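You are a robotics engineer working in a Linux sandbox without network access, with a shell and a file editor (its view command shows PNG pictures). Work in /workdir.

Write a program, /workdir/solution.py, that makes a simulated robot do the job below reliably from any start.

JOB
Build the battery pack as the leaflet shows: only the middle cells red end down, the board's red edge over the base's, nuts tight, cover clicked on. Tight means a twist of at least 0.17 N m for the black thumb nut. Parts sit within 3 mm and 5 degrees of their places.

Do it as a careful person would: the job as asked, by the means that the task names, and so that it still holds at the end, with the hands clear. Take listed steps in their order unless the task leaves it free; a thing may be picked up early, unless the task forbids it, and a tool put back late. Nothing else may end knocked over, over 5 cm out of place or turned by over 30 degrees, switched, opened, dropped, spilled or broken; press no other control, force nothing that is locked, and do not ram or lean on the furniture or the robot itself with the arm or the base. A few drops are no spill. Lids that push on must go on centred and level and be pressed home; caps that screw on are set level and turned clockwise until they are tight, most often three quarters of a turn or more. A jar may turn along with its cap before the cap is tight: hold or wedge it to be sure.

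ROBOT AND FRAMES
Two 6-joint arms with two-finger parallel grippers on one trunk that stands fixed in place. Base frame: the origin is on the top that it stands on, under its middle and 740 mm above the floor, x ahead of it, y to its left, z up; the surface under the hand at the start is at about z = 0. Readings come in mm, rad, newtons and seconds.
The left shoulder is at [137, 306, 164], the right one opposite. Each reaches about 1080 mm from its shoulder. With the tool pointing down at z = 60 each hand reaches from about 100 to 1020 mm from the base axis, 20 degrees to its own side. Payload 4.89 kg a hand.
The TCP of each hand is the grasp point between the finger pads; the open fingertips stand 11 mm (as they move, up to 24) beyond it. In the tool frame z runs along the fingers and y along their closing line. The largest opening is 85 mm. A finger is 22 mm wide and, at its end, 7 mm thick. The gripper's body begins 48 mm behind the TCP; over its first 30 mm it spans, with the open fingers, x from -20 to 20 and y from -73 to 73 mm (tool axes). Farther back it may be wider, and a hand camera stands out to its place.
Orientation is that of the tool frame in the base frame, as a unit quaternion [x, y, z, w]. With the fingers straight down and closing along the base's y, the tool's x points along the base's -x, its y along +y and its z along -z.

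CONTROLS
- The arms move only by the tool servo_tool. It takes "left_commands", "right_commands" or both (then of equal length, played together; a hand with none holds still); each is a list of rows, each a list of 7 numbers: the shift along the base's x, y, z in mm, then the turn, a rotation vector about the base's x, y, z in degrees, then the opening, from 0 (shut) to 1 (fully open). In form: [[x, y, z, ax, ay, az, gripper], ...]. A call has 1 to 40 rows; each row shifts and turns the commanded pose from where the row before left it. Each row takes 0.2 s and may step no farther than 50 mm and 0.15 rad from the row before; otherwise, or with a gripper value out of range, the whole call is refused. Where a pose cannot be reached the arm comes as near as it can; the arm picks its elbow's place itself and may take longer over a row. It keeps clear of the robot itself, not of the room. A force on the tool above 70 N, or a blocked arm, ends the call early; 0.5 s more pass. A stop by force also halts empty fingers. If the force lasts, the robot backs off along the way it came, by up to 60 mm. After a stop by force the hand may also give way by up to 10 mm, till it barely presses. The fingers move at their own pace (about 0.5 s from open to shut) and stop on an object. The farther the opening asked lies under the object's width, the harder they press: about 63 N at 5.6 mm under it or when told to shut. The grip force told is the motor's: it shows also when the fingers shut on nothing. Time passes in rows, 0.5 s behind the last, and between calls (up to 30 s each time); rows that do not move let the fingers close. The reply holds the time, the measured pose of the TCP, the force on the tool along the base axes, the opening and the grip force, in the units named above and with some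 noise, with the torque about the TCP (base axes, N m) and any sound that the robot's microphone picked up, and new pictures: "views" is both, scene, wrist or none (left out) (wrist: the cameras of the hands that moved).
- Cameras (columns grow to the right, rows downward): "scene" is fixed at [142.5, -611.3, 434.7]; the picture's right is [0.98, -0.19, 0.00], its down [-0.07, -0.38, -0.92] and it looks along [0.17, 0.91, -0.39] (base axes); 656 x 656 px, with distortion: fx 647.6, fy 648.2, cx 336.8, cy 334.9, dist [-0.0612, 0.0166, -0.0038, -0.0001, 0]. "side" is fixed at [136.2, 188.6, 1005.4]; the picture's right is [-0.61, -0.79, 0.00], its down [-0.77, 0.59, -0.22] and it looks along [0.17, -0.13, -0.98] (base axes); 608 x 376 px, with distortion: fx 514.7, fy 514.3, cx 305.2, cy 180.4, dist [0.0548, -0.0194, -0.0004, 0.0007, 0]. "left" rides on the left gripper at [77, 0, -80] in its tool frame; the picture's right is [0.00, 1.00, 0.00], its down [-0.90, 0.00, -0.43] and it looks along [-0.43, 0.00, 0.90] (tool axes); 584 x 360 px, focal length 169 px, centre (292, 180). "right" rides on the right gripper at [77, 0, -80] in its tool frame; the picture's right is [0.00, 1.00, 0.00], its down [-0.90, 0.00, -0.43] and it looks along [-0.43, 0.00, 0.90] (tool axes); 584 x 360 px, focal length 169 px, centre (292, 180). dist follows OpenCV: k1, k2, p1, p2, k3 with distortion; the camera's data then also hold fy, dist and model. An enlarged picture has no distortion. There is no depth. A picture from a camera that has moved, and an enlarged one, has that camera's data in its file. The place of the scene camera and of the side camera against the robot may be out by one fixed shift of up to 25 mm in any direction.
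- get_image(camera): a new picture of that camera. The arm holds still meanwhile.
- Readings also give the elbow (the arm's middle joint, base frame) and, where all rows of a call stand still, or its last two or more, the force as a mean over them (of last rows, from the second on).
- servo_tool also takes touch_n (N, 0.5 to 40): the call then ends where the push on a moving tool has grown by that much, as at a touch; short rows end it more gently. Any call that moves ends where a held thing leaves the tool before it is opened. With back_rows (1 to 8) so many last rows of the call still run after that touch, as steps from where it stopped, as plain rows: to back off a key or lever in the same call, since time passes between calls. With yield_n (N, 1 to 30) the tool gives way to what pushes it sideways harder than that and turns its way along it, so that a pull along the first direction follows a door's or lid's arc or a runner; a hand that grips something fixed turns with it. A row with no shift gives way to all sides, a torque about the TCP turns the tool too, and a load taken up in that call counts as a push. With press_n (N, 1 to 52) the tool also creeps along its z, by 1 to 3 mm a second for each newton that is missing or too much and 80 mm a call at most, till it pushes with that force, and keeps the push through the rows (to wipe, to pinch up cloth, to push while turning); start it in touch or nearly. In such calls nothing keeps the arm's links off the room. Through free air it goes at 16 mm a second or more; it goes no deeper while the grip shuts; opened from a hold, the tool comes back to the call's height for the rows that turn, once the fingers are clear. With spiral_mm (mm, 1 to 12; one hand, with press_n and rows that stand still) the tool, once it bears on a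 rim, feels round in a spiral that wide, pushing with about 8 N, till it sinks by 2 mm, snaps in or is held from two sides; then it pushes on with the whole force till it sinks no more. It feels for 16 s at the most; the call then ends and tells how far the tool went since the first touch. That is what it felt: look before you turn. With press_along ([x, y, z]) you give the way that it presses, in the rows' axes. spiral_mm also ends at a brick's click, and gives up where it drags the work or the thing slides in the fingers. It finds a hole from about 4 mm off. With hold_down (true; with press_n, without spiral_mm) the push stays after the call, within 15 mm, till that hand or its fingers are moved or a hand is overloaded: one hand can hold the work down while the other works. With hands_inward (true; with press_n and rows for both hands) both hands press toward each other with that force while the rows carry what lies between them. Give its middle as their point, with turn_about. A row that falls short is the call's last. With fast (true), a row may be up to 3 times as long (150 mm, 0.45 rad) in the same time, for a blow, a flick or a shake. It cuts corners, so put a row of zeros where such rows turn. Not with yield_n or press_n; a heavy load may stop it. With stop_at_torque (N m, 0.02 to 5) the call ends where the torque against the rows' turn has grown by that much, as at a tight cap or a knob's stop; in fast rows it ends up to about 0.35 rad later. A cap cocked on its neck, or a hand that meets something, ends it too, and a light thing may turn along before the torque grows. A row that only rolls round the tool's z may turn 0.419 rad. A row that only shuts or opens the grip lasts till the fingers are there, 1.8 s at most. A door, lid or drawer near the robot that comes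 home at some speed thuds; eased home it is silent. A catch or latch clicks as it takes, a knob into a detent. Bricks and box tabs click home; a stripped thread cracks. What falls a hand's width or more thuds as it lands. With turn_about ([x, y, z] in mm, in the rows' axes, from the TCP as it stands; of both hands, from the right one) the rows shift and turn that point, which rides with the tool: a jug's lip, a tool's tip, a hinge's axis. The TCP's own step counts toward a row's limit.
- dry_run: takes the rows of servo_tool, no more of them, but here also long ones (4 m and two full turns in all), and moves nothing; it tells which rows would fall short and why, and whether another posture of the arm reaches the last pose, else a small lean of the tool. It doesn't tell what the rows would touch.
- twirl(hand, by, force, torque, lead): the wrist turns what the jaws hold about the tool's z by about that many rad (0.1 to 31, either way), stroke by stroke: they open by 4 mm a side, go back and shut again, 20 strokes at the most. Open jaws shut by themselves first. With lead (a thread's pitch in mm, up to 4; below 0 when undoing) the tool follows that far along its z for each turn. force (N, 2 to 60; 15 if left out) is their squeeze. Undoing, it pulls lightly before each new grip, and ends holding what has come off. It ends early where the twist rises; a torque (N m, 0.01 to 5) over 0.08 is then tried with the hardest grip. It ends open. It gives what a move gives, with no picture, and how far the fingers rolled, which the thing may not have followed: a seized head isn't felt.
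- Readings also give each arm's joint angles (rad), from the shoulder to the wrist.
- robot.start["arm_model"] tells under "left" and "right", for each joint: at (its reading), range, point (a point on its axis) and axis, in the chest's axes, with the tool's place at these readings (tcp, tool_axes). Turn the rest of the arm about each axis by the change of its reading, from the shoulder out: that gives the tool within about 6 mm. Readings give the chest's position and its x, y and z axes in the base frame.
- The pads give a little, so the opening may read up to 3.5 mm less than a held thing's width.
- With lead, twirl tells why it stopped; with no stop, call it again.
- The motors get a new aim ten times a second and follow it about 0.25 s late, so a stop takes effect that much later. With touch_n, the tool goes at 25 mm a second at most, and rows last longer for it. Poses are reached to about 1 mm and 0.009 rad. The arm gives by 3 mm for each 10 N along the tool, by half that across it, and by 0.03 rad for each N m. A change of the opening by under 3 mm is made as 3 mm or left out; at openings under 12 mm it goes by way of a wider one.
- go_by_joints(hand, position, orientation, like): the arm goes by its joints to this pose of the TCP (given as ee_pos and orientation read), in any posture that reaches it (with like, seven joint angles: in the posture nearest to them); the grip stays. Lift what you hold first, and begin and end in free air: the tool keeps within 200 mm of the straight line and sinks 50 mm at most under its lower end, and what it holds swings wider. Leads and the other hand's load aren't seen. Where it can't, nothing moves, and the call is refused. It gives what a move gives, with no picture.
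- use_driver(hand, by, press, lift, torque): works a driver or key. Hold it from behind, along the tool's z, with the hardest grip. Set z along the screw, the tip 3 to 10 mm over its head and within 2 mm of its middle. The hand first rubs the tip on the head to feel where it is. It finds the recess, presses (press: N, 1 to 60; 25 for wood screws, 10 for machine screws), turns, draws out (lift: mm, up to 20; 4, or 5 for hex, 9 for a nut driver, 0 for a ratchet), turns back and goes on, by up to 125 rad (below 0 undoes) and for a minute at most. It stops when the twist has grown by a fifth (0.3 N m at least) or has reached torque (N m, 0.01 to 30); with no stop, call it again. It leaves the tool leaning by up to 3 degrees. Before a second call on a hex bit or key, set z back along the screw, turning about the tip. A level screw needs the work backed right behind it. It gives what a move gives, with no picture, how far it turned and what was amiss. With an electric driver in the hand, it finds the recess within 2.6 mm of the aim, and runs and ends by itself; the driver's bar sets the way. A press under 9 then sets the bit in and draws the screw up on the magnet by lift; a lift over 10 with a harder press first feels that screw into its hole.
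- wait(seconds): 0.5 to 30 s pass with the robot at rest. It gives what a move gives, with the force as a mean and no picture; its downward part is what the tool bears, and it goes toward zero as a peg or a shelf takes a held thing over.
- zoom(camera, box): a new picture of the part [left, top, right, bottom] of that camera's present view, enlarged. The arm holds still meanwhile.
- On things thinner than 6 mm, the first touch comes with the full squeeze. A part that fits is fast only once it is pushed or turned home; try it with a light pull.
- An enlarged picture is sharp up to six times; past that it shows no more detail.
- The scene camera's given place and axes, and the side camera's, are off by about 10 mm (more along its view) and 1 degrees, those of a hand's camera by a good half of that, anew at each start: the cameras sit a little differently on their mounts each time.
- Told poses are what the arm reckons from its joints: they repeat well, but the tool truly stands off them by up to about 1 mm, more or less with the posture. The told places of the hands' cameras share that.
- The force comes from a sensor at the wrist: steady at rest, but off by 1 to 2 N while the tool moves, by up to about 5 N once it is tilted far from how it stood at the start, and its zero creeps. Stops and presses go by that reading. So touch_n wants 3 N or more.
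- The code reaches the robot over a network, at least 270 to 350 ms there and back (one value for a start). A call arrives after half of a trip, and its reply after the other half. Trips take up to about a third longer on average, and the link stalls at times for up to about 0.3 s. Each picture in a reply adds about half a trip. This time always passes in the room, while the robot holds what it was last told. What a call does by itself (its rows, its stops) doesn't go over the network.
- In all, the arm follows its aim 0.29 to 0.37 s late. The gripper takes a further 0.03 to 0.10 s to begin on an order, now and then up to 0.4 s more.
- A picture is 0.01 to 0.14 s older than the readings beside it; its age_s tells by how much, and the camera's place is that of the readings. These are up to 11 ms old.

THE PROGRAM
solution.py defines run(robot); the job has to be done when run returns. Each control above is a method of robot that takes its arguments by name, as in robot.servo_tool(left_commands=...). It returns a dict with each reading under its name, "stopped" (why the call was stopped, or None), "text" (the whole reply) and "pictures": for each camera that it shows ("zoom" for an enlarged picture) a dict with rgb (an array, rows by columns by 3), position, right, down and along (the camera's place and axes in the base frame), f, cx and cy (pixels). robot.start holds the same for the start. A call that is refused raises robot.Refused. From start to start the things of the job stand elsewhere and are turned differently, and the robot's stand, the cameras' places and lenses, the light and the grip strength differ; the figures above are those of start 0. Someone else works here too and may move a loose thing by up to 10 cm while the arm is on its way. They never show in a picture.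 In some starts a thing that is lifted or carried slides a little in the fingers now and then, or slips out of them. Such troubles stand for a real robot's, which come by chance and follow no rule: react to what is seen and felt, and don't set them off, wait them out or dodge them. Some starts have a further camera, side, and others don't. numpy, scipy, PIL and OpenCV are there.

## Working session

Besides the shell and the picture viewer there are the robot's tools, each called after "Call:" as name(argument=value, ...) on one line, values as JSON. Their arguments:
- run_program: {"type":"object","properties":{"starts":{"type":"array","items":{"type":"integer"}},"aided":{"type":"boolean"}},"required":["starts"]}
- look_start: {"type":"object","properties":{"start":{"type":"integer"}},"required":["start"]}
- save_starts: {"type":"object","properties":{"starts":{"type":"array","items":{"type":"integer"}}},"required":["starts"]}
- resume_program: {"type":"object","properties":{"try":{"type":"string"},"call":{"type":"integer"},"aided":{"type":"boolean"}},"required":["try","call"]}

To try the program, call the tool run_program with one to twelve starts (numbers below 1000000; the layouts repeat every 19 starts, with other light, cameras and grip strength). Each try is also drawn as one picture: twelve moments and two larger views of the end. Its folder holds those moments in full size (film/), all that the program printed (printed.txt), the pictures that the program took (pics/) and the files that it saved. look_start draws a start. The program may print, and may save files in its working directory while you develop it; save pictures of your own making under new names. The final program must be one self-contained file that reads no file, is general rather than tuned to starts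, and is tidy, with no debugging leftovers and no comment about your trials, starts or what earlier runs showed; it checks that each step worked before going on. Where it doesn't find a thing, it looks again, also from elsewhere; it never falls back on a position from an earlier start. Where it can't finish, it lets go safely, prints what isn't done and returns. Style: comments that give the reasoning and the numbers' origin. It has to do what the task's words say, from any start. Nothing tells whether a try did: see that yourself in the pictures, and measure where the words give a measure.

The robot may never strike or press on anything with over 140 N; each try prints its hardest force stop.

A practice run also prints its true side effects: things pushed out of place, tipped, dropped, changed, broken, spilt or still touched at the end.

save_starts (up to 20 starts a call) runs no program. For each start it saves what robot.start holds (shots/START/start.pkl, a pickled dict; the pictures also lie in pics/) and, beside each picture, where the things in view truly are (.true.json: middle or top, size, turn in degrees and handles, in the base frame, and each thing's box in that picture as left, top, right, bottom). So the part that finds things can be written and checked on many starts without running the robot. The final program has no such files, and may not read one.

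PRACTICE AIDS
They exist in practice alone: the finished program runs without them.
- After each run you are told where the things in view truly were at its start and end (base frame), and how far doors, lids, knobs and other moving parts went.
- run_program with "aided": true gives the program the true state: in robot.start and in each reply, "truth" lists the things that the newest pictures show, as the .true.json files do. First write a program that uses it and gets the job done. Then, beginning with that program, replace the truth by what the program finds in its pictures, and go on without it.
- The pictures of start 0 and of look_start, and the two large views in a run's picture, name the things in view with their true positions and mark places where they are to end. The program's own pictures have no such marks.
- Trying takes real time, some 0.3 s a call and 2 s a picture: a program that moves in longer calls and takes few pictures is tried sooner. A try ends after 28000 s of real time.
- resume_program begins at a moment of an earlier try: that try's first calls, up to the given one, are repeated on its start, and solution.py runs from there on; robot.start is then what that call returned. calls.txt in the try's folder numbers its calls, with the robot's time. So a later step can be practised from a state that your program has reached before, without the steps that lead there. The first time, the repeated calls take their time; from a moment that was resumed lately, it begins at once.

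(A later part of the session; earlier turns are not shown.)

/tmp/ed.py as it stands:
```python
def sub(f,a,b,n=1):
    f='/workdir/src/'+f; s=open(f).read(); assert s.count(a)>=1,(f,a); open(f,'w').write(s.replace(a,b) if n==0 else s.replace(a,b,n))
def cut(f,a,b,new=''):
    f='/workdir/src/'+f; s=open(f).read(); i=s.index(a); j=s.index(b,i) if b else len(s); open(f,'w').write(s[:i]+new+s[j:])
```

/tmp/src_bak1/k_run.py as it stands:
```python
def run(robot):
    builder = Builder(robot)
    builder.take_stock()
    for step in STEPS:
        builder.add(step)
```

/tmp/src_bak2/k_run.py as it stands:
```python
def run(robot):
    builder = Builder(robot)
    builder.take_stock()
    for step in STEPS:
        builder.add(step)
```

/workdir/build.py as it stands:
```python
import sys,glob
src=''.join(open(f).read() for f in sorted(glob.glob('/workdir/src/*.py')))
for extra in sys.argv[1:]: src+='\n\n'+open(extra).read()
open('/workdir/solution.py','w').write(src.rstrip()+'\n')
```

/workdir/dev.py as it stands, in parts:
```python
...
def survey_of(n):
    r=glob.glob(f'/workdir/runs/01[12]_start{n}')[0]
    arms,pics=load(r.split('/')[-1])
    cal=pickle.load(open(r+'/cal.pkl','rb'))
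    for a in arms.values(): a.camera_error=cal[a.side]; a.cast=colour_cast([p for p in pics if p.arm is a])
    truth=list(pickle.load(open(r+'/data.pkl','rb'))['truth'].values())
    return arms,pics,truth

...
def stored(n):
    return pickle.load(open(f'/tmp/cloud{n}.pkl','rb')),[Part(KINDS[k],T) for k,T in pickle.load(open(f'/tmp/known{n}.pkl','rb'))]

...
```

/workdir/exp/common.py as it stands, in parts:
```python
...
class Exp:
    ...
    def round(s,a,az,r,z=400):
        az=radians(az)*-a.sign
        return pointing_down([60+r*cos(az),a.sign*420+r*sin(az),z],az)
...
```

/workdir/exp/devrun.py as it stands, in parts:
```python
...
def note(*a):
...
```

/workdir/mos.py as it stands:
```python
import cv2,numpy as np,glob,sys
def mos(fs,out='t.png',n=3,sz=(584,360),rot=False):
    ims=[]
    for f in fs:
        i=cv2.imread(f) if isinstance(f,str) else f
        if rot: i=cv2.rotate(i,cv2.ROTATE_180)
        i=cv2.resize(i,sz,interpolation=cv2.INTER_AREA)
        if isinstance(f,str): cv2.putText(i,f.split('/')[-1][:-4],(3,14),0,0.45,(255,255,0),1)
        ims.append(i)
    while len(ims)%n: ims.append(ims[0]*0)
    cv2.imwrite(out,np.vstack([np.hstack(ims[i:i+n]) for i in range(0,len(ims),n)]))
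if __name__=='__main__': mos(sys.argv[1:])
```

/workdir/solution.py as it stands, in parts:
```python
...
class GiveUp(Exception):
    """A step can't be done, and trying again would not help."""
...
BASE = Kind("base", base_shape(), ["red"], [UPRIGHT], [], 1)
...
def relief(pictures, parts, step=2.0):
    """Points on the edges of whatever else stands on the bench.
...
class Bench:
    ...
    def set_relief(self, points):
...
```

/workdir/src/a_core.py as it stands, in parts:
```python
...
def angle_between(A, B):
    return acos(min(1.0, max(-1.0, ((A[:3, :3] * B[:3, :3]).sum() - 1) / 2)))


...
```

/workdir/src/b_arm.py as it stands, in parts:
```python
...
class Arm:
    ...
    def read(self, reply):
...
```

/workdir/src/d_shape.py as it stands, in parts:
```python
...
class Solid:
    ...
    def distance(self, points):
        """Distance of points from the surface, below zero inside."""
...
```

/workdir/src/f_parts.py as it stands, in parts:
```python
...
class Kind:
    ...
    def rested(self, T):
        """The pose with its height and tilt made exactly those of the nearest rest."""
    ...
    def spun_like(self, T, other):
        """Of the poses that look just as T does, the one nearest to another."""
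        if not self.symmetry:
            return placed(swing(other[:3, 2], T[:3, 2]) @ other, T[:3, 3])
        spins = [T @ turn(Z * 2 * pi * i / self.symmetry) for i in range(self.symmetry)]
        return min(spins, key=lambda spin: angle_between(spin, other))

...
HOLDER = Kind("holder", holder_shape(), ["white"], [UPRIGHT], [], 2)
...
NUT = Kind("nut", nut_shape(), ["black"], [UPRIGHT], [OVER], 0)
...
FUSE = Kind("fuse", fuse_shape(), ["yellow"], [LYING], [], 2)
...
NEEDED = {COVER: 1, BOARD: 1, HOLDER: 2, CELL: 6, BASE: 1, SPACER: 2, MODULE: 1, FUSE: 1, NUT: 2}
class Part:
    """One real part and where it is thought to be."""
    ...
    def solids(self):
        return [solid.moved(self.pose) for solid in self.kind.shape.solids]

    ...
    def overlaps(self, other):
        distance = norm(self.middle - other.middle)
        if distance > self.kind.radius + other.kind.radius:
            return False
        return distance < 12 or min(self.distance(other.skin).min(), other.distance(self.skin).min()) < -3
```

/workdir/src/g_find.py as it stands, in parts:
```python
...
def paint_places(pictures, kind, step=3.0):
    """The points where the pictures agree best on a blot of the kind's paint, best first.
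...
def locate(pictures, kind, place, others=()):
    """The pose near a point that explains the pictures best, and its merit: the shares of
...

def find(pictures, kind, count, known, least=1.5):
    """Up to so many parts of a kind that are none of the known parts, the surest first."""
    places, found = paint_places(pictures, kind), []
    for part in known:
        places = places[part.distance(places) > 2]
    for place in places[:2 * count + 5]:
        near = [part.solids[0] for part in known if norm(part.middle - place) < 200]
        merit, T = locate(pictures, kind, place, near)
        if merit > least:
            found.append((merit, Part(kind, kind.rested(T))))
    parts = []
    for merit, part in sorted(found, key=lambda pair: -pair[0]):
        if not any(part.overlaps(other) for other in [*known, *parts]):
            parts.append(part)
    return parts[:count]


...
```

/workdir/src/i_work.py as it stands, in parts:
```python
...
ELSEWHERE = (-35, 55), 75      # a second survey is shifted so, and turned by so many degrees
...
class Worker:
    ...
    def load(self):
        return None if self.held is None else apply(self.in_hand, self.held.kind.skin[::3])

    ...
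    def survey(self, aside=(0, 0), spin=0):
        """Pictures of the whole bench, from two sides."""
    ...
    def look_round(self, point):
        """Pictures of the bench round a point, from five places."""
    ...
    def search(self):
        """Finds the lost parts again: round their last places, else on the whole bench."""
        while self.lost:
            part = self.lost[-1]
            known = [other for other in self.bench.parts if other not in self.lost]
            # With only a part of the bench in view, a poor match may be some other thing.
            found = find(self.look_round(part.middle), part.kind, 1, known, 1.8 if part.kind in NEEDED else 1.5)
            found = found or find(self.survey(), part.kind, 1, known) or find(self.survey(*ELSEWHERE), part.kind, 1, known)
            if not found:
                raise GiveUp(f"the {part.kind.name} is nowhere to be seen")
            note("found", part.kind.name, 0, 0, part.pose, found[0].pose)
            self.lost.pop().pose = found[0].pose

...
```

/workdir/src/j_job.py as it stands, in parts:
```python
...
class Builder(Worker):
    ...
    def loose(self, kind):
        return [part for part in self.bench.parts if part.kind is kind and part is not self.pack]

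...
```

```bash
cd /workdir && cat src/j_job.py src/k_run.py
```

```text
# ---------------------------------------------------------------------------------------
# The job
# ---------------------------------------------------------------------------------------

class Step:
    """A part of the leaflet: its pose in the pack, how far over that it first engages, and
    the earlier step whose part has the holes for it."""

    def __init__(self, kind, place, entry, host=None):
        self.kind, self.place, self.entry, self.host = kind, place, entry, host
        # How far short it may stop and count as down; a nut's thread takes it the last 5 mm.
        self.slack = 6.5 if kind is NUT else 2
        # From how far short it is well enough guided to be let go of and pressed home.
        self.tight = 0 if kind is NUT else entry - 1.2 if kind in PLUGS else min(entry - 3, 15)


def on_studs(kind, x, z):
    return Step(kind, shift(x, 0, z), STUD_TOP - z)


SOCKET_TOP = 92
LOWER_HOLDER, TOP_BOARD = on_studs(HOLDER, 0, 14), on_studs(BOARD, 0, 79)
# The leaflet's order. The two middle cells, at x = 0, go in upside down.
STEPS = [LOWER_HOLDER,
         *(Step(CELL, shift(x, y, 14) if x else shift(x, y, 79) @ turn(Y * pi), 18, LOWER_HOLDER)
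           for x, y in CELL_PLACES),
         *(on_studs(SPACER, x, 32) for x in STUDS),
         on_studs(HOLDER, 0, 61),
         TOP_BOARD,
         *(on_studs(NUT, x, 80.6) for x in STUDS),
         Step(MODULE, shift(-16, 0, SOCKET_TOP), PIN_LENGTH, TOP_BOARD),
         Step(FUSE, shift(16, 0, SOCKET_TOP), PIN_LENGTH, TOP_BOARD),
         Step(COVER, shift(z=6), 100)]
# The job asks for 0.17 N m. The reading is good to 0.02, and the pads slip at about 0.35.
TIGHT, TIGHT_ENOUGH = 0.24, 0.2
FIRM_PUSH = 50      # push fits take up to 45 N, and the sensor may be off by a few


def pack_kind(steps):
    """What the pack looks like after some steps."""
    return stacked(tuple(steps)) if steps else BASE


@lru_cache(None)
def stacked(steps):
    shape = Shape().add(BASE.shape, np.eye(4))
    for step in steps:
        shape.add(step.kind.shape, step.place)
    spots, normals = shape.spots.transpose(1, 0, 2)
    shows = np.ones(len(spots), bool)
    for solid in shape.solids:
        shows &= ~solid.hides(spots + normals, spots + 1000 * (normals + 1.5 * Z))
    shape.spots, shape.colours = shape.spots[shows], shape.colours[shows]
    broad = [step.kind for step in steps if step.kind in (HOLDER, BOARD, COVER)]
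    return Kind("pack", shape, [BASE, *broad][-1].paints, [UPRIGHT], [], 1)


class Builder(Worker):

    def __init__(self, robot):
        super().__init__(robot)
        self.pack, self.done = None, []

    def loose(self, kind):
        return [part for part in self.bench.parts if part.kind is kind and part is not self.pack]

    def take_stock(self):
        """Finds all parts, and what else stands on the bench."""
        for arm in self.arms:
            note("calibrated", arm.side, calibrate(arm))
        first = pictures = self.survey()
        for look in range(2):
            for kind, count in NEEDED.items():
                if len(self.loose(kind)) < count:
                    self.bench.parts += find(pictures, kind, count - len(self.loose(kind)), self.bench.parts)
            missing = [kind for kind, count in NEEDED.items() if len(self.loose(kind)) < count]
            if look or not missing:
                break
            pictures = self.survey(*ELSEWHERE)
        self.bench.set_relief(relief(first, self.bench.parts))
        if BASE in missing:
            raise GiveUp("the base is nowhere to be seen")
        self.pack, = self.loose(BASE)

    def make_room(self, parts, goal, play):
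        """Begins to set a loose part aside that keeps the hand from some parts or their goal."""
        def gap(other):
            points = [goal[:3, 3], *(part.middle for part in parts)]
            return min(norm(other.middle - point) for point in points) - other.kind.radius
        for other in sorted(self.bench.parts, key=gap):
            if other is not self.pack and other not in parts and gap(other) < 130:
                rest = self.bench.with_parts([part for part in self.bench.parts if part is not other])
                without = Planner(self, rest, parts, goal, play)
                if any(without.leads_on(part, part, stops) for stops in (0, 1) for part in parts):
                    return Planner(self, self.bench, [other], None, play).begin()
        return None

    def fetch(self, parts, goal, clear):
        """Takes one of some like parts in a grasp that fits a goal; gives the stance there."""
        for _ in range(8):
            for play in (2.5, 0):      # a tight squeeze is the last resort
                transfer = Planner(self, self.bench, parts, goal, play).begin(clear) or self.make_room(parts, goal, play)
                if transfer:
                    break
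            else:
                raise self.lose(parts[0], "is out of reach as it seems to lie")
            part, pick, put, last = transfer
            if self.pick_up(part, pick):
                if last:
                    return put
                self.set_down(put)
        raise Trouble(f"no firm hold on the {parts[0].kind.name}")

    def set_aside(self):
        """Frees the hand of what it holds, at an open place."""
        part, planner = self.held, Planner(self, self.bench, [self.held], None)
        for place in planner.stopovers(part):
            for put in planner.stances(part, place, self.grasp, False):
                if planner.stands(self.arm, part, put) and self.travel(put.above(HOVER)):
                    return self.set_down(put)
        raise GiveUp(f"there is no place to set the {part.kind.name} down")

    def cramped(self, step, pose):
        """Whether the hands would lack room for a step, with the base at a pose."""
        number, parts = STEPS.index(step), self.loose(step.kind)
        later = {other.kind for other in STEPS[number:]} - {step.kind}
        bench = self.bench.with_parts([Part(pack_kind(STEPS[:number]), pose), *(p for kind in later for p in self.loose(kind))])
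        planner, part = Planner(self, bench, parts, pose @ step.place), parts[0]
        # The keyed module can be taken only by the side that is up. A nut needs room to turn.
        grasps = [grasp for grasp in planner.grasps if grasp.firm and (step.kind is not MODULE or (part.pose @ grasp.T)[2, 2] < -0.3)]
        fitting = (put for arm in self.by_readiness() for grasp in grasps
                   for put in planner.stances(part, None, grasp, False) if planner.stands(arm, part, put))
        return next(itertools.islice(fitting, 15 if step.kind is NUT else 0, None), None) is None

    def place_base(self):
        """Shifts the base if it stands too near the trunk or otherwise awkwardly, keeping
        within the 5 cm and 30 degrees by which things may be displaced."""
        here = self.pack.pose
        outward = unit(here[:3, 3] * [1, 1, 0])
        # It may creep by a few millimetres while it is worked on.
        snags = [step for step in STEPS if self.loose(step.kind) and self.cramped(step, shift(*-4 * outward) @ here)]
        for way, twist in itertools.product((0, 45, -45, 90, -90) if snags else (), (0, 22, -22)):
            there = shift(*apply(turn(Z * radians(way)), 40 * outward)) @ here @ turn(Z * radians(twist))
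            if self.bench.room(apply(there, BASE.skin), [self.pack]) > 8:
                if not any(self.cramped(step, shift(*-4 * outward) @ there) for step in snags + STEPS if self.loose(step.kind)):
                    note("base to", way, twist, [STEPS.index(s) for s in snags])
                    return self.set_down(self.fetch([self.pack], there, HOVER))

    def view_pack(self, step, put):
        """Carries the part over its seat, and on the way looks at the pack."""
        place = inv(self.pack.pose) @ put.pose
        clear = max(step.entry, self.pack.skin[:, 2].max() - apply(put.pose, step.kind.skin)[:, 2].min()) + 15
        over = put.above(clear)
        if step.kind in (HOLDER, BOARD, COVER):      # these would hide the pack
            views = [over @ shift(x=-125 if step.kind is COVER else -95), over @ shift(y=120), over @ shift(y=-120)]
        else:                                        # a leaning hand has its camera low
            views = [raised(over, 110), over] if put.grasp.lean else [over, raised(over, 60)]
        if not any(self.travel(view) and self.sight(self.pack) for view in views):
            raise self.lose(self.pack, "is not where it was")
        put.pose = self.pack.pose @ place
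        if step.host:      # it has up to a millimetre of play on the studs
            host = self.pack.pose @ step.host.place
            seen, share, _ = self.sight_on_pack(step.host, [0.7, 0.7, 0.4], [0.2, 0.2, 0.7])
            if share > 0.6:
                put.pose = seen @ inv(host) @ put.pose
        if not self.travel(put.above(clear)):
            raise Trouble("no way to the pack")
        self.sight_in_hand()
        distance, angle = apart(self.in_hand, inv(self.grasp.T))
        if distance > 12 or angle > 0.2:
            raise Trouble(f"the {step.kind.name} has slid too far in the fingers")

    def sight_on_pack(self, step, shifts, degrees):
        """Fits one of the pack's parts by itself to the last picture of the pack. Gives its
        pose, and the shares of its edges and of its paint that are seen."""
        others = Part(pack_kind([other for other in self.done if other is not step]), self.pack.pose).solids
        T, share = close_fit(self.picture, step.kind, self.pack.pose @ step.place, shifts, degrees, 1.5, others)
        paint = paint_seen(self.picture, step.kind.shape, T, others)
        note("on pack", step.kind.name, share, paint, self.pack.pose @ step.place, T, self.picture, step.kind)
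        return T, share, paint

    def insert(self, step, put):
        """Lowers the held part by feel; gives how far it stays short of its place."""
        arm = self.arm
        home = put.pose @ inv(self.in_hand)

        def short():
            self.check_hold()
            return arm.pose[2, 3] - home[2, 3]
        arm.settle(raised(home, step.entry + 3))
        note("settled", step.kind.name, 0, 0, raised(home, step.entry + 3), arm.pose)
        for _ in range(3):
            # Slowly while it enters and as it comes home, faster in between.
            legs = [(height, pace) for height, pace in ((step.entry - 4, 0.8), (3, 3)) if 3 <= height < short() - 1]
            for height, pace in legs if step.entry > 12 else []:
                if not arm.feel((height - short()) * Z, 4 + pace, pace):
                    break
            else:
                arm.feel((-4 - short()) * Z, 5, 0.8)
            note("down", short(), arm.force)
            before = short()
            if before > step.slack:
                arm.press(15, 3, spiral_mm=3)
                note("spiral", short(), arm.force)
            if not step.slack < short() < before - 1:
                break
        return short()

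    def plug_in(self, step, put):
        """Starts the held plug in its socket; gives how far it stays short of its place.

        A socket grips the pins from its mouth on, so only a firm push tells whether they have
        found it, and feeling round would drag the pack along. The pads bear about 30 N. The
        pictures are least sure along the line of sight, so it tries to either side that way."""
        arm = self.arm
        for aside in (0, 0.8, -0.8, 1.6, -1.6):
            arm.settle(raised(put.pose @ shift(x=aside) @ inv(self.in_hand), step.entry + 3))
            arm.feel(-9 * Z, 5, 0.8)
            touch = arm.pose[2, 3]
            arm.press(28, 8)
            self.check_hold()
            self.sight_in_hand()      # it may have slid in the pads rather than gone in
            short = self.held.pose[2, 3] - put.pose[2, 3]
            note("plug", aside, touch - (put.pose @ inv(self.in_hand))[2, 3], touch - arm.pose[2, 3], short, arm.force)
            if short < step.tight - 2 or short < step.tight and arm.pose[2, 3] < touch - 1:
                return short
        return np.inf

    def place(self, step):
        """Fetches a step's part and lets go of it in its seat; gives how far short it was felt to be."""
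        if not self.loose(step.kind):
            raise GiveUp(f"a {step.kind.name} is nowhere to be seen")
        put = self.fetch(self.loose(step.kind), self.pack.pose @ step.place, step.entry + 20)
        arm, part = self.arm, self.held
        arm.clicked = False
        for _ in range(2):
            self.view_pack(step, put)
            short = self.plug_in(step, put) if step.kind in PLUGS else self.insert(step, put)
            if short <= max(step.slack, step.tight):
                break
            arm.feel(max(5, step.entry + 10 - short) * Z, 10)
        else:
            raise Trouble(f"the {step.kind.name} does not go in")
        if step.kind is COVER:
            arm.press(FIRM_PUSH, 10)
        self.bench.parts.remove(part)
        self.count_done([*self.done, step])
        if step.kind is NUT:      # the fingers stay round it
            self.held = None
        else:
            self.let_go(put.opening)
        return short

    def count_done(self, steps):
        self.done, self.pack.kind = steps, pack_kind(steps)

    def go_over(self, point, yaws, what):
        """Brings the hand, fingers down, to 35 mm over a point of the pack."""
        poses = sorted((pointing_down(point, yaw) for yaw in yaws), key=lambda T: angle_between(T, self.arm.pose))
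        if not any(self.travel(raised(T, 35)) for T in poses):
            raise Trouble(f"no way to the {what}")

    def check_seat(self, step):
        """Looks whether a step's part is on the pack; gives how far it stands over its place."""
        here, spot, seen = self.arm.pose, (self.pack.pose @ step.place)[:3, 3] * [1, 1, 0], False
        for view in (here, *(pointing_down(spot + SEARCH_HEIGHT * Z, yaw) for yaw in (0, pi / 2, -pi / 2))):
            if (view is here or self.travel(view)) and self.sight(self.pack):
                T, share, paint = self.sight_on_pack(step, [0.5, 0.5, 4], [1, 1, 1.5])
                if share > 0.45 and paint > 0.3:
                    return T[2, 3] - (self.pack.pose @ step.place)[2, 3]
                seen = True
        whole = self.done
        self.count_done(whole[:-1])
        if not seen and not self.sight(self.pack):      # with the part or without, it isn't here
            self.count_done(whole)
            raise self.lose(self.pack, "is not where it was")
        self.bench.parts.append(Part(step.kind, step.kind.rested(self.pack.pose @ step.place)))
        raise self.lose(self.bench.parts[-1], "is not on the pack")

    def roll_range(self):
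        """The angles between which the wrist can roll where it stands."""
        arm, hand, ends = self.arm, hand_skin(33, 7), []
        for limit in arm.limits[5] + [0.1, -0.1]:
            angles = []
            for angle in np.linspace(0, limit - arm.roll, 30):
                if self.bench.room(apply(arm.pose @ turn(Z * angle), hand), [self.pack]) < 5:
                    break
                angles.append(angle)
            while angles and not arm.clear_of_robot([arm.pose @ turn(Z * angle) for angle in angles[::-5][::-1]]):
                angles = angles[:-2]
            ends.append(arm.roll + (angles[-1] if angles else 0))
        return ends

    def screw(self, step):
        """Runs a nut down in strokes as long as the wrist allows, and tightens it.

        The fingers sweep over a socket, so their tips start each stroke 2 mm above it: the
        thread draws them down by 0.8 mm a turn. A push keeps the loose pack from turning along."""
        arm = self.arm
        level = apply(self.pack.pose, [*step.place[:2, 3], SOCKET_TOP + 1.7 + fingertip(24)])
        if norm(arm.pose[:3, 3] - level) > 10:      # it comes back to a nut that it had to leave
            arm.opening = 33
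            self.go_over(level, np.arange(4) * pi / 2, "nut")
            arm.settle(placed(arm.pose, level + 15 * Z))
            if not arm.feel(-15 * Z, 5, 2):
                raise Trouble("the fingers met something by the nut")
        level[:2] = arm.pose[:2, 3]
        low, high = self.roll_range()
        if high - low < 0.8:
            raise GiveUp("the wrist has no room to turn the nut")

        def take_anew():
            arm.relax()
            arm.grip(33)
            arm.follow([placed(swing(arm.pose[:3, 2], -Z) @ arm.pose, level + 0.5 * Z)])
            if not arm.send(arm.rolls(low - arm.roll) + arm.still(1), stop_at_torque=0.12):
                raise Trouble("the fingers met something by the nut")
            arm.follow([placed(swing(arm.pose[:3, 2], -Z) @ arm.pose, level)])
            idle = arm.moment[2]
            arm.grip(16)
            if arm.width < 21:
                raise Trouble("the nut is not between the fingers")
            return idle
        turned = 0
        while turned < 10 * 2 * pi:      # six turns bring it down
            idle = take_anew()
            free = arm.push(8, arm.rolls(high - arm.roll) + arm.still(1), stop_at_torque=0.11)
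            turned += arm.roll - low
            note("stroke", free, turned / 2 / pi, arm.pose[:3, 3] - level, arm.width, arm.force, arm.moment)
            # On its seat the twist grows by 0.2 N m a radian; it is read at rest after each bit.
            for bit in range(0 if free else 12):
                if arm.roll > high - 0.2 or arm.pose[2, 3] < level[2] - 1.2:
                    idle = take_anew()
                arm.push(12, arm.rolls(0.2, 0.1) + arm.still(3))
                twist = arm.moment[2] - idle
                note("bit", twist, arm.pose[:3, 3] - level, arm.width, arm.force)
                if twist > TIGHT or twist > TIGHT_ENOUGH and bit > 7:
                    return
                if twist < 0.05 and bit > 1:      # it only caught on the way
                    break
        raise Trouble("the nut does not get tight")

    def tighten(self, step):
        try:
            self.screw(step)
        finally:
            self.arm.relax()
            self.arm.grip(33)
        self.arm.follow([raised(self.arm.pose, HOVER)], 10)

    def press_home(self, step):
        """Presses a part home with the fingertips; gives how far it then stands over its place."""
        arm, seat = self.arm, self.pack.pose @ step.place
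        arm.opening = 7 if step.kind is SPACER else 0      # round the stud
        tips = np.r_[seat[:2, 3], apply(seat, step.kind.skin)[:, 2].max() + fingertip(arm.opening)]
        # The fingertips lie along a plug, and between the rows of cells on a holder.
        along = yaw_of(self.pack.pose) + (pi / 2 if step.kind in PLUGS else 0)
        self.go_over(tips, (along, along + pi), step.kind.name)
        arm.settle(raised(placed(arm.pose, tips), step.tight + 2), 0.6)
        arm.feel((tips[2] - 3 - arm.pose[2, 3]) * Z, 5, 0.8)
        note("on top", arm.pose[2, 3] - tips[2])
        short = arm.press(FIRM_PUSH, 8) - tips[2]
        note("pressed", short)
        arm.follow([raised(arm.pose, HOVER)], 10)
        return short

    def attempt(self, step):
        short = np.inf
        if step not in self.done:
            short = self.place(step)
        elif step.kind is NUT:
            self.check_seat(step)
        if step.kind is NUT:
            self.tighten(step)
            if self.check_seat(step) > 2:
                raise Trouble("the nut is tight but not down")
        elif step.kind in (*PLUGS, COVER):      # these snap home
            self.check_seat(step)
            short = self.press_home(step)
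            self.check_seat(step)
            if not self.arm.clicked and (step.kind is COVER or short > 0):
                raise Trouble(f"the {step.kind.name} does not snap home")
        elif max(short, self.check_seat(step)) > 2:
            if self.press_home(step) > 2:
                raise Trouble(f"the {step.kind.name} does not go home")
            self.check_seat(step)

    def recover(self):
        """After a trouble: gets the hand up and empty, and finds what was lost."""
        self.back_off()
        if self.held:
            self.set_aside()
        self.search()

    def persist(self, action, *arguments):
        """Does something, and after a trouble looks again and does it anew."""
        for tries in range(6):
            try:
                if tries:
                    self.recover()
                return action(*arguments)
            except Trouble as trouble:
                note("TROUBLE", trouble)
                print(f"Trouble: {trouble}.")
        raise GiveUp("too many troubles in a row")

    def withdraw(self):
        """Ends with the hand empty, open and well above the bench."""
        try:
            self.back_off()
            if self.held:
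                self.set_aside()
            self.glide(self.arm, raised(self.arm.pose, max(0, SURVEY_HEIGHT - self.arm.pose[2, 3])))
            self.arm.grip(FULL_OPENING)
        except (Trouble, GiveUp, self.robot.Refused) as reason:
            print(f"The hand could not be cleared: {reason}.")


def run(robot):
    builder, to_do = Builder(robot), list(STEPS)
    try:
        builder.persist(builder.take_stock)
        builder.persist(builder.place_base)
        while to_do:
            builder.persist(builder.attempt, to_do[0])
            to_do.pop(0)
        print("The pack is built.")
    except (GiveUp, robot.Refused) as reason:
        print(f"Stopped: {reason}. Not done: {', '.join(step.kind.name for step in to_do)}.")
    finally:
        builder.withdraw()
```

```bash
cd /workdir && cat src/h_plan.py; cat /tmp/ed.py; cat /tmp/st.py
```

```text
# ---------------------------------------------------------------------------------------
# Grasps
# ---------------------------------------------------------------------------------------

class Grasp:
    """A way to hold a part.

    tips: the point between the fingertips, in the part's frame. The fingers point along
    -up, leaning by so many degrees about the line along which they close. A part is seated
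    only from a firm grasp; the others serve to stand it up or to get it out of a corner."""

    def __init__(self, tips, closing, width, lean, up, firm, flip):
        along = apply(turn(closing * radians(lean)), -up)
        closing = -closing if flip else closing
        self.T = frame(np.cross(closing, along), closing, along, tips) @ shift(z=-fingertip(width))
        self.width, self.lean, self.firm = width, abs(lean), firm


def grasps(tips, closing, width, leans=(0,), up=Z, firm=True):
    return [Grasp(tips, closing, width, lean, up, firm, flip) for lean in leans for flip in (False, True)]


def plug_grasps(low, width, firm, others):
    """Grasps for a flat plug that lies on either side. With the fingers leaning, a quarter
    turn brings its pins down. low: the x of the pads' corner next to the bench. The other
    two give the z of the fingertips' middle for each lean."""
    return [grasp for lean, z in {**firm, **others}.items() for side in (-1, 1)
            for grasp in grasps((side * (low + 11 * abs(cos(radians(lean)))), 0, z), Y, width, [side * lean], firm=lean in firm)]


GRASPS = {
    BASE: grasps((0, 0, 7.5), Y, 62.4),
    HOLDER: [grasp for x in (0, -20, 20) for grasp in grasps((x, 0, 4), Y, 58)]
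    + grasps((0, 0, 7), Y, 58, [25], firm=False),
    # Only 15 mm of a cell: the inner finger has to fit between the two rows of cells.
    CELL: [grasp for z, up in ((50, Z), (15, -Z)) for grasp in grasps((0, 0, z), Y, 18, up=up)
           + grasps((0, 0, z - 4 * up[2]), Y, 18, (45, 30, 60), up, firm=False)],
    SPACER: grasps((0, 0, 17), Y, 15) + grasps((1.5, 0, 15), Y, 15, (45, 25), firm=False),
    # The board is thin, so it is held by its two sockets.
    BOARD: grasps((0, 0, 3.8), Y, 22) + grasps((0, 0, 6.5), Y, 22, (-20, 20), firm=False),
    NUT: grasps((0, 0, 8.5), Y, 25) + grasps((-2, 0, 8.5), Y, 25, (20, 35), firm=False),
    MODULE: plug_grasps(-4.5, 26, {45: 3.2, 35: 4.7, 55: 2}, {90: 7, 72: 5, 108: 9, 130: 11, 135: 5.5}) + grasps((0, 0, 4), Y, 26),
    FUSE: plug_grasps(-2, 19, {35: 3.2, 45: 1.7, 55: 0.5}, {90: 6, 72: 2, 108: 11, 130: 12}) + grasps((0, 0, 4), Y, 19),
    # A cover that lies on its side is taken by the ends of its handle.
    COVER: grasps((0, 0, 113.5), Y, 14) + grasps((0, 0, 117), Y, 14, (-25, 25), firm=False) + [
        grasp for lean in (45, 60, 75, 90) for side in (-1, 1)
        for grasp in grasps((0, side * (90 - lean) / 15, 117 + lean / 10), X, 68, [side * lean], firm=False)],
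}


def twins(kind):
    """The moves of a part that leave it as it was. A spacer has two like ends."""
    count = kind.symmetry or 12
    spins = [turn(Z * 2 * pi * i / count) for i in range(count)]
    if kind is SPACER:
        spins += [shift(z=2 * kind.middle[2]) @ turn(Y * pi) @ T for T in spins]
    return spins


@lru_cache(64)
def hand_skin(opening, step):
    """Points on the gripper, closest together on the pads."""
    fingers = finger_solids(opening)
    pads = fingers[0:2] + fingers[5:7]
    return np.vstack([solid.skin(step if solid in pads else 1.5 * step) for solid in fingers]
                     + [solid.skin(3 * step) for solid in HAND_BODY])


# ---------------------------------------------------------------------------------------
# The bench, and ways across it
# ---------------------------------------------------------------------------------------

# The trunk's foot, its plate and its pole, and the two arms' feet.
ROBOT_BODY = [rod(50, (0, 80)), block((-75, 77), (-29, 29), (79, 107)), block((-150, 25), (-25, 25), (105, 700)),
              rod(80, (0, 100), 60, 420), rod(80, (0, 100), 60, -420)]
HUB = np.array([330, 200, 0])      # over the middle of the bench, on an arm's own side
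AMPLE = 15.0                       # more room than this is no better


class Bench:
    """All that is known of what stands on the bench."""

    def __init__(self):
        self.parts, self.columns = [], KDTree([[0, 0, 0]])
        self.blocked = []      # spots that seemed free but were not

    def set_relief(self, points):
        for solid in ROBOT_BODY:
            points = points[solid.distance(points) > 8]
        # What reaches the top of the relief is a leaflet, which leans on to 270 mm.
        points = np.r_[points, points[points[:, 2] > 165] + [20, 0, 45], points[points[:, 2] > 165] + [40, 0, 90]]
        # Only edges are seen, so all that lies under one counts as solid.
        columns = [points[points[:, 2] > z] * [1, 1, 0] + z * Z for z in np.arange(4, 290, 5)]
        self.columns = KDTree(np.unique(np.round(np.vstack([points, *columns]) / 2), axis=0) * 2)

    def with_parts(self, parts):
        """The bench as it would be with other parts on it."""
        bench = copy(self)
        bench.parts = parts
        return bench

    def distances(self, points, but, reach):
        """For each point, how far it is from anything but the bench top and the given parts."""
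        distances = np.minimum(self.columns.query(points, distance_upper_bound=reach)[0], reach)
        solids = [solid for part in self.parts if part not in but for solid in part.solids]
        low, high = points.min(axis=0), points.max(axis=0)
        for solid in solids + ROBOT_BODY:
            size = abs(solid.T[:3, :3]) @ solid.half + reach
            middle = solid.T[:3, 3]
            if (middle - size < high).all() and (middle + size > low).all():
                near = (abs(points - middle) < size).all(axis=1)
                distances[near] = np.minimum(distances[near], solid.distance(points[near]))
        return distances

    def room(self, points, but=()):
        return self.distances(points, but, AMPLE).min()

    def arm_room(self, arm, q, but=()):
        """The room round the arm's shoulder, forearm and wrist, taken as balls."""
        joints = arm.forward(q)[1]
        centres = np.array([joints[1], (joints[2] + joints[3]) / 2, *joints[3:5]])
        return (np.minimum(self.distances(centres, but, 90), centres[:, 2]) - [75, 50, 62, 62]).min()

    def route(self, arm, start, q, goal, load=None, but=(), opening=None):
        """The lowest free way up, across and down, as poses and joint angles, or None.

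        load: points on what the hand holds, in the tool frame. Low ways come first, as
        what slips out of the fingers then doesn't fall far."""
        body = hand_skin(round(opening or arm.opening), 7)
        body = body if load is None else np.r_[body, load]
        depth = max(T[2, 3] - apply(T, body)[:, 2].min() for T in (start, goal))
        for height, by_hub in itertools.product((0, 105, 150, 200, 290), (False, True)):
            z = max(height + depth, start[2, 3], goal[2, 3])
            corners = [placed(T, [*T[:2, 3], z]) for T in (start, goal)]
            if by_hub:
                corners.insert(1, placed(swing(start[:3, 2], -Z) @ start, HUB * [1, arm.sign, 1] + z * Z))
            way, last, angles = [], start, q
            for corner in [*corners, goal]:
                line = arm.line(last, angles, corner)
                if line is None:
                    break
                way, (last, angles) = way + line, line[-1]
            else:
                if self.passable(arm, [(start, q), *way], body, z, but):
                    return way
        return None

    def passable(self, arm, way, body, z, but):
        """Whether a way has room: ample on its level stretch, less where it starts and ends."""
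        for (A, _), (B, q) in zip(way, way[1:]):
            level = min(A[2, 3], B[2, 3]) > z - 1
            if not np.allclose(A, B, atol=0.01):
                poses = np.array([between(A, B, share, roll_between(A, B)) for share in (0.25, 0.5, 0.75, 1)])
                points = np.vstack([apply(T, body) for T in poses])
                if min(self.room(points, but), points[:, 2].min()) < (10 if level else 2):
                    return False
                if self.arm_room(arm, q, but) < 3:
                    return False
        return True

    def stance(self, part, pose, grasp, margins):
        """How the hand can stand to take or leave a part at a pose, or None.

        margins: by how much the fingers may open, widest first."""
        tool = pose @ grasp.T
        if tool[2, 2] > 0.1 or apply(tool, hand_skin(grasp.width, 7))[:, 2].min() < 0.3:
            return None
        play, opening = 0.5, None
        for margin in margins:
            wide = min(grasp.width + margin, FULL_OPENING)
            room = self.room(apply(tool, hand_skin(wide, 2.5)), [part])
            if min(room, margin / 2) > play:
                play, opening = min(room, margin / 2), wide
            if room > margin / 2 or room < -margin / 2 - 2:
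                break
        if opening is None:
            return None
        # The way out leads straight up, or from under the trunk's plate first to the side.
        hand, ahead = apply(tool, hand_skin(opening, 7)), unit(tool[:3, 2] * [1, 1, 0])
        body = np.r_[hand, apply(pose, part.kind.skin[::3])]
        for rise, aside in ((0, 0 * Z), (6, -45 * ahead), (20, 45 * ahead)):
            shifts = [rise * Z, rise * Z + aside / 2, *(aside + (rise + more) * Z for more in (0, 30, 60))]
            if all(solid.distance(body + move).min() > 2 for solid in ROBOT_BODY for move in shifts):
                if not rise or all(self.room(hand + move) > 1 for move in shifts):
                    return Stance(pose, grasp, opening, play + room / 10, rise * Z + aside)
        return None

    def stances(self, part, pose, grasp, margins):
        return list(filter(None, (self.stance(part, pose @ twin, grasp, margins) for twin in twins(part.kind))))

    def free_spots(self, part, count=6):
        """Places in the middle of the bench with the most room round them."""
        spots = lattice(np.arange(150, 440, 10), np.arange(-270, 280, 10), [6])
        room, best = self.distances(spots, [part], 150), []
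        room = np.minimum(room, self.distances(spots + 90 * Z, [part], 150))
        for spot in self.blocked:
            room = np.minimum(room, norm((spots - spot)[:, :2], axis=1) - 30)
        for _ in range(count):
            best.append(spots[room.argmax()] * [1, 1, 0])
            room[norm(spots - best[-1], axis=1) < 70] = -1
        return best


class Stance:
    """The hand at a part: the part's pose, the grasp, the fingers' opening, the play that
    this leaves, and the shift by which the hand first leaves."""

    def __init__(self, pose, grasp, opening, play, aside):
        self.pose, self.grasp, self.opening, self.play, self.aside = pose, grasp, opening, play, aside

    @property
    def tool(self):
        return self.pose @ self.grasp.T

    def above(self, height):
        return shift(*self.aside + height * Z) @ self.tool


def sub(f,a,b,n=1):
    f='/workdir/src/'+f; s=open(f).read(); assert s.count(a)>=1,(f,a); open(f,'w').write(s.replace(a,b) if n==0 else s.replace(a,b,n))
def cut(f,a,b,new=''):
    f='/workdir/src/'+f; s=open(f).read(); i=s.index(a); j=s.index(b,i) if b else len(s); open(f,'w').write(s[:i]+new+s[j:])
import os
exec(open('dev.py').read())
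res=[]
for n in map(int,os.environ['L'].split()):
    arms,pics,truth=survey_of(n); cl,known=stored(n); parts=[]
    for K,count in NEEDED.items():
        places=paint_places(pics,K)
        for part in parts: places=places[part.distance(places)>2]
        true=[p for p in known if p.kind is K]
        for i,place in enumerate(places[:40]):
            close=min(norm((p.middle-place)[:2]) for p in true)<K.radius
            if i>2*count+6 and not close: continue
            near=[p.solids[0] for p in parts if norm(p.middle-place)<200]
            m,T=locate(pics,K,place,near)
            if T is None: continue
            P,ag=best_views(pics,K,place); pa=paint_support(P,K,T[None])[0]
            d=[norm(p.middle-apply(T,K.middle)) for p in true]
            res.append((n,K.name,i,m,m-pa-ag/2,pa,ag,min(d),int(np.argmin(d))))
        parts+=true
pickle.dump(res,open('/tmp/st_%s.pkl'%os.environ['L'].split()[0],'wb'))
```

```bash
cd /workdir && export OMP_NUM_THREADS=1 && cp -r src /tmp/src_backup_0730 && cat > /tmp/a.py <<'EOF'
exec(open('/tmp/ed.py').read())
cut('g_find.py','def find(pictures','# ---------------------------------------------------------------------------------------\n# Everything else','''def find(pictures, kind, count, known, caution=0.0):
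    """Up to so many parts of a kind that are none of the known parts, the surest first.

    Dark corners can pass for nuts, bright wood for the fuse and paper for holders, so these
    need more merit than the rest. caution: how much more than usual is asked."""
    least = {NUT: 2.0, FUSE: 1.8, HOLDER: 1.75}.get(kind, 1.55) + caution
    places, found, parts = paint_places(pictures, kind), {}, []
    for part in known:
        places = places[part.distance(places) > 2]
    for number, place in enumerate(places[:2 * count + 14]):
        if number > count + 1 and sum(found[part] > least + 0.25 for part in parts) >= count:
            break
        near = [part.solids[0] for part in known if norm(part.middle - place) < 200]
        merit, T = locate(pictures, kind, place, near)
        if merit > least:
            found[Part(kind, kind.rested(T))], parts = merit, []
            for part in sorted(found, key=found.get, reverse=True):
                if not any(part.overlaps(other) for other in [*known, *parts]):
                    parts.append(part)
    return parts[:count]


''')
sub('i_work.py','''            found = find(self.look_round(part.middle), part.kind, 1, known, 1.8 if part.kind in NEEDED else 1.5)
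            found = found or find(self.survey(), part.kind, 1, known) or find(self.survey(*ELSEWHERE), part.kind, 1, known)
''','''            found = (find(self.look_round(part.middle), part.kind, 1, known, 0.1 * (part.kind in NEEDED))
                     or find(self.survey(), part.kind, 1, known)
                     or find(self.survey(*ELSEWHERE), part.kind, 1, known, -0.2))
''')
sub('j_job.py','self.bench.parts += find(pictures, kind, count - len(self.loose(kind)), self.bench.parts)','self.bench.parts += find(pictures, kind, count - len(self.loose(kind)), self.bench.parts, -0.2 * look)')
EOF
python - < /tmp/a.py
cat > /tmp/a.py <<'EOF'
import pickle,glob
for n in range(19,38):
    d=pickle.load(open(glob.glob(f'runs/03[78]_start{n}/calib.pkl')[0],'rb'))
    r=glob.glob(f'/workdir/runs/01[12]_start{n}')[0]
    pickle.dump({'left':d['left_cal'],'right':d['right_cal']},open(r+'/cal.pkl','wb'))
print(d['left_cal'])
EOF
python - < /tmp/a.py; ls /tmp/*.pkl | head -50 | tr '\n' ' '; ls runs/011_start19 runs/037_start19
```

```text
[[ 9.99951753e-01  2.61856738e-03  9.46761685e-03 -5.62036652e-01]
 [-2.54897660e-03  9.99969703e-01 -7.35501154e-03 -1.09201329e+00]
 [-9.48658960e-03  7.33052395e-03  9.99928131e-01 -5.73760245e+00]
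 [ 0.00000000e+00  0.00000000e+00  0.00000000e+00  1.00000000e+00]]
/tmp/cloud19.pkl /tmp/cloud20.pkl /tmp/cloud21.pkl /tmp/cloud22.pkl /tmp/cloud23.pkl /tmp/cloud24.pkl /tmp/cloud25.pkl /tmp/cloud26.pkl /tmp/cloud27.pkl /tmp/cloud28.pkl /tmp/cloud29.pkl /tmp/cloud30.pkl /tmp/cloud31.pkl /tmp/cloud32.pkl /tmp/cloud33.pkl /tmp/cloud34.pkl /tmp/cloud35.pkl /tmp/cloud36.pkl /tmp/cloud37.pkl /tmp/dryF.pkl /tmp/known19.pkl /tmp/known20.pkl /tmp/known21.pkl /tmp/known22.pkl /tmp/known23.pkl /tmp/known24.pkl /tmp/known25.pkl /tmp/known26.pkl /tmp/known27.pkl /tmp/known28.pkl /tmp/known29.pkl /tmp/known30.pkl /tmp/known31.pkl /tmp/known32.pkl /tmp/known33.pkl /tmp/known34.pkl /tmp/known35.pkl /tmp/known36.pkl /tmp/known37.pkl /tmp/st_19.pkl /tmp/st_29.pkl runs/011_start19:
cal.pkl
calls.txt
data.pkl
film.png
printed.txt
solution.py

runs/037_start19:
calib.pkl
calls.txt
film.png
printed.txt
solution.py
```

```bash
cd /workdir && export OMP_NUM_THREADS=1 && cat > /tmp/fi.py <<'EOF'
import os,time
exec(open('dev.py').read())
for n in map(int,os.environ['L'].split()):
    arms,pics,truth=survey_of(n); cl,known=stored(n); parts=[]; t=time.time()
    for K,count in NEEDED.items(): parts+=find(pics,K,count,parts)
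    bad=[]
    for k in known:
        same=[p for p in parts if p.kind is k.kind]
        d=min([norm(p.middle-k.middle) for p in same] or [999])
        if d>2: bad.append((k.kind.name,round(d,1)))
        else:
            p=min(same,key=lambda p:norm(p.middle-k.middle))
            a=angle_between(k.kind.spun_like(p.pose,k.pose),k.pose)
            if a>0.15: bad.append((k.kind.name,'turn',round(a,2)))
    print(n,len(parts),bad,round(time.time()-t),flush=True)
EOF
(L="19 20 21 22 23 24 25 26 27 28" python - < /tmp/fi.py > /tmp/o1.txt 2>&1 & L="29 30 31 32 33 34 35 36 37" python - < /tmp/fi.py > /tmp/o2.txt 2>&1; wait); cat /tmp/o1.txt /tmp/o2.txt
```

```text
19 17 [] 24
20 17 [('cover', np.float64(4.7)), ('module', np.float64(6.8))] 24
21 17 [] 22
22 17 [('cover', np.float64(2.1)), ('holder', np.float64(3.9))] 24
23 17 [] 23
24 17 [('module', 'turn', 3.13)] 23
25 17 [('cover', np.float64(3.1))] 34
26 17 [] 25
27 17 [] 26
28 17 [('module', 'turn', 3.14)] 27
29 15 [('cell', np.float64(41.3)), ('fuse', 999)] 24
30 17 [] 26
31 17 [] 21
32 17 [('fuse', np.float64(2.1))] 27
33 17 [('cover', np.float64(2.4))] 29
34 17 [] 23
35 17 [] 29
36 17 [('cell', np.float64(3.5)), ('spacer', np.float64(2.9)), ('module', np.float64(2.8))] 39
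37 17 [] 26
```

```bash
cd /workdir && export OMP_NUM_THREADS=1 && cat > /tmp/a.py <<'EOF'
exec(open('/tmp/ed.py').read())
cut('j_job.py','''        first = pictures = self.survey()''','''        self.pack, = self.loose(BASE)''','''
        def complete(pictures, caution=0.0):
            for kind, count in NEEDED.items():
                if len(self.loose(kind)) < count:
                    self.bench.parts += find(pictures, kind, count - len(self.loose(kind)), self.bench.parts, caution)
            note("have", len(self.bench.parts))
            return len(self.bench.parts) == sum(NEEDED.values())
        first = self.survey()
        if not complete(first):
            second = self.survey(*ELSEWHERE)
            if not complete(second):
                complete(first + second, -0.25)
        self.bench.set_relief(relief(first, self.bench.parts))
        if not self.loose(BASE):
            raise GiveUp("the base is nowhere to be seen")
''')
EOF
python - < /tmp/a.py; python build.py exp/devrun.py; python -c "import ast;ast.parse(open('solution.py').read())"
```

```text
(no output)
```

Call:
run_program(starts=[1,2])

```text
start 1: the program ran to its end; ended at 1759 s after 1058 calls; force stops 0; side effects: none; picture: runs/039_start1/film.png
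truly, at the start (base frame, mm): battery pack base middle [219.0, 76.0, 44.0], turned 6.0 degrees; cell holder middle [170.0, 257.0, 9.0], turned -45.0 degrees; cell holder middle [318.0, 299.0, 9.0], turned 110.0 degrees; teal cell middle [277.0, -103.0, 38.0], turned 95.0 degrees; teal cell middle [274.0, -61.0, 38.0], turned 165.0 degrees; teal cell middle [197.0, -175.0, 32.0], turned -78.0 degrees; teal cell middle [319.0, -57.0, 38.0], turned -55.0 degrees; teal cell middle [326.0, -141.0, 38.0], turned 15.0 degrees; teal cell middle [323.0, -99.0, 38.0], turned 85.0 degrees; blue spacer middle [325.0, 103.0, 15.0], turned 171.0 degrees; blue spacer middle [183.0, -129.0, 15.0], turned -26.0 degrees; green contact board middle [430.0, -98.0, 16.0], turned 147.0 degrees; black thumb nut middle [347.0, 161.0, 8.0], turned 119.0 degrees; black thumb nut middle [406.0, 97.0, 8.0], turned 79.0 degrees; yellow blade fuse middle [478.0, 69.0, 3.0], turned -32.0 degrees; purple balance module middle [457.0, 132.0, 7.0], turned -67.0 degrees
truly, at the end (base frame, mm): battery pack base middle [287.0, 125.0, 44.0], turned -112.0 degrees; cell holder middle [286.0, 126.0, 23.0], turned -112.0 degrees; cell holder middle [286.0, 126.0, 70.0], turned 68.0 degrees; teal cell middle [261.0, 110.0, 46.0], turned -32.0 degrees; teal cell middle [302.0, 119.0, 46.0], turned 79.0 degrees; teal cell middle [279.0, 155.0, 46.0], turned 171.0 degrees; teal cell middle [294.0, 97.0, 46.0], turned -162.0 degrees; teal cell middle [270.0, 133.0, 46.0], turned -136.0 degrees; teal cell middle [312.0, 141.0, 46.0], turned -10.0 degrees; blue spacer middle [269.0, 82.0, 46.0], turned 66.0 degrees; blue spacer middle [304.0, 170.0, 46.0], turned -135.0 degrees; green contact board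 middle [286.0, 126.0, 86.0], turned -112.0 degrees; black thumb nut middle [269.0, 82.0, 89.0], turned -94.0 degrees; black thumb nut middle [304.0, 169.0, 89.0], turned -105.0 degrees; yellow blade fuse middle [478.0, 69.0, 3.0], turned -32.0 degrees; purple balance module middle [457.0, 132.0, 7.0], turned -67.0 degrees
Trouble: the pack is not where it was.
Trouble: the pack is not where it was.
Trouble: the pack is not where it was.
Trouble: the pack is not where it was.
Trouble: the pack is not where it was.
Trouble: the pack is not where it was.
Traceback (most recent call last):
  File "solution.py", line 2377, in run
    b.persist(b.attempt, step); save(b, f's{len(b.done):02d}')
    ~~~~~~~~~^^^^^^^^^^^^^^^^^
  File "solution.py", line 2287, in persist
    raise GiveUp("too many troubles in a row")
<run_path>.GiveUp: too many troubles in a row

calls 1058 sim 1757 wall 1816

start 2: the program ran to its end; ended at 1948 s after 1126 calls; force stops 0; side effects: pack module is still touched; picture: runs/039_start2/film.png
truly, at the start (base frame, mm): battery pack base middle [149.0, 152.0, 44.0], turned 85.0 degrees; cell holder middle [193.0, 298.0, 9.0], turned 179.0 degrees; cell holder middle [321.0, 293.0, 9.0], turned -102.0 degrees; teal cell middle [280.0, -116.0, 38.0], turned 89.0 degrees; teal cell middle [280.0, -74.0, 38.0], turned 159.0 degrees; teal cell middle [91.0, -113.0, 32.0], turned 41.0 degrees; teal cell middle [326.0, -75.0, 38.0], turned -61.0 degrees; teal cell middle [325.0, -159.0, 38.0], turned 9.0 degrees; teal cell middle [326.0, -117.0, 38.0], turned 79.0 degrees; blue spacer middle [280.0, 102.0, 15.0], turned 3.0 degrees; blue spacer middle [191.0, 30.0, 15.0], turned 12.0 degrees; green contact board middle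 [433.0, -106.0, 21.0], turned -92.0 degrees; black thumb nut middle [320.0, 170.0, 8.0], turned -49.0 degrees; black thumb nut middle [318.0, 80.0, 8.0], turned -168.0 degrees; yellow blade fuse middle [174.0, -80.0, 3.0], turned -103.0 degrees; purple balance module middle [241.0, 85.0, 7.0], turned 94.0 degrees
truly, at the end (base frame, mm): battery pack base middle [152.0, 150.0, 44.0], turned 74.0 degrees; cell holder middle [152.0, 150.0, 70.0], turned -106.0 degrees; cell holder middle [152.0, 150.0, 23.0], turned -105.0 degrees; teal cell middle [175.0, 169.0, 46.0], turned 83.0 degrees; teal cell middle [169.0, 146.0, 46.0], turned 121.0 degrees; teal cell middle [129.0, 131.0, 46.0], turned 67.0 degrees; teal cell middle [162.0, 123.0, 46.0], turned -73.0 degrees; teal cell middle [135.0, 155.0, 46.0], turned -13.0 degrees; teal cell middle [142.0, 178.0, 46.0], turned 59.0 degrees; blue spacer middle [139.0, 105.0, 46.0], turned -12.0 degrees; blue spacer middle [165.0, 195.0, 46.0], turned -8.0 degrees; green contact board middle [152.0, 150.0, 86.0], turned 74.0 degrees; black thumb nut middle [139.0, 105.0, 89.0], turned -124.0 degrees; black thumb nut middle [165.0, 195.0, 89.0], turned 159.0 degrees; yellow blade fuse middle [174.0, -80.0, 3.0], turned -103.0 degrees; purple balance module middle [153.0, -10.0, 11.0], turned 0.0 degrees
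Trouble: the pack is not where it was.
Trouble: the nut is not between the fingers.
Trouble: the pack is not where it was.
Trouble: the nut is not between the fingers.
Trouble: the pack is not where it was.
Trouble: the nut is out of reach as it seems to lie.
Trouble: the nut is not between the fingers.
Trouble: something is in the way under the module.
Trouble: something is in the way under the module.
Trouble: something is in the way under the module.
Trouble: something is in the way under the module.
Trouble: something is in the way under the module.
Trouble: something is in the way under the module.
Traceback (most recent call last):
  File "solution.py", line 2377, in run
    b.persist(b.attempt, step); save(b, f's{len(b.done):02d}')
    ~~~~~~~~~^^^^^^^^^^^^^^^^^
  File "solution.py", line 2287, in persist
    raise GiveUp("too many troubles in a row")
<run_path>.GiveUp: too many troubles in a row

calls 1126 sim 1948 wall 2026
```

```bash
cd /workdir; wc -l runs/039_start1/notes.txt; grep -n -E "CHECKPOINT|TROUBLE|found|have|base to" runs/039_start1/notes.txt | cut -c1-150
```

```text
246 runs/039_start1/notes.txt
3:111 127s w104 have 17
5:111 CHECKPOINT stock
6:148 CHECKPOINT s00
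17:180 CHECKPOINT s01
29:214 CHECKPOINT s02
41:252 CHECKPOINT s03
55:289 CHECKPOINT s04
67:324 CHECKPOINT s05
79:354 CHECKPOINT s06
91:387 CHECKPOINT s07
104:423 CHECKPOINT s08
115:452 CHECKPOINT s09
126:482 CHECKPOINT s10
137:509 CHECKPOINT s11
161:597 CHECKPOINT s12
188:695 1160s w1404 TROUBLE the pack is not where it was
189:712 1185s w1419 found pack 0.00 0.00 at [218.8  79.7  -0. ] d [-0.22  2.97 -0.3 ] r [ 0.3   0.01 -3.12]
199:744 1248s w1468 TROUBLE the pack is not where it was
200:868 1411s w1555 found pack 0.00 0.00 at [221.5  96.    0. ] d [ 2.9  16.66 -0.29] r [  0.19  -0.2  -19.48]
211:903 1482s w1617 TROUBLE the pack is not where it was
212:920 1506s w1632 found pack 0.00 0.00 at [226.6 105.3   0. ] d [4.09 8.38 0.12] r [ -0.08   0.27 -13.16]
223:954 1572s w1687 TROUBLE the pack is not where it was
224:971 1597s w1703 found pack 0.00 0.00 at [250.4 125.1   0. ] d [23.9  19.86 -0.05] r [  0.05   0.09 -36.51]
234:1004 1662s w1748 TROUBLE the pack is not where it was
235:1021 1686s w1764 found pack 0.00 0.00 at [284.4 126.6  -0. ] d [34.32  2.13 -0.13] r [  0.21  -0.05 -40.09]
246:1058 1757s w1816 TROUBLE the pack is not where it was
```

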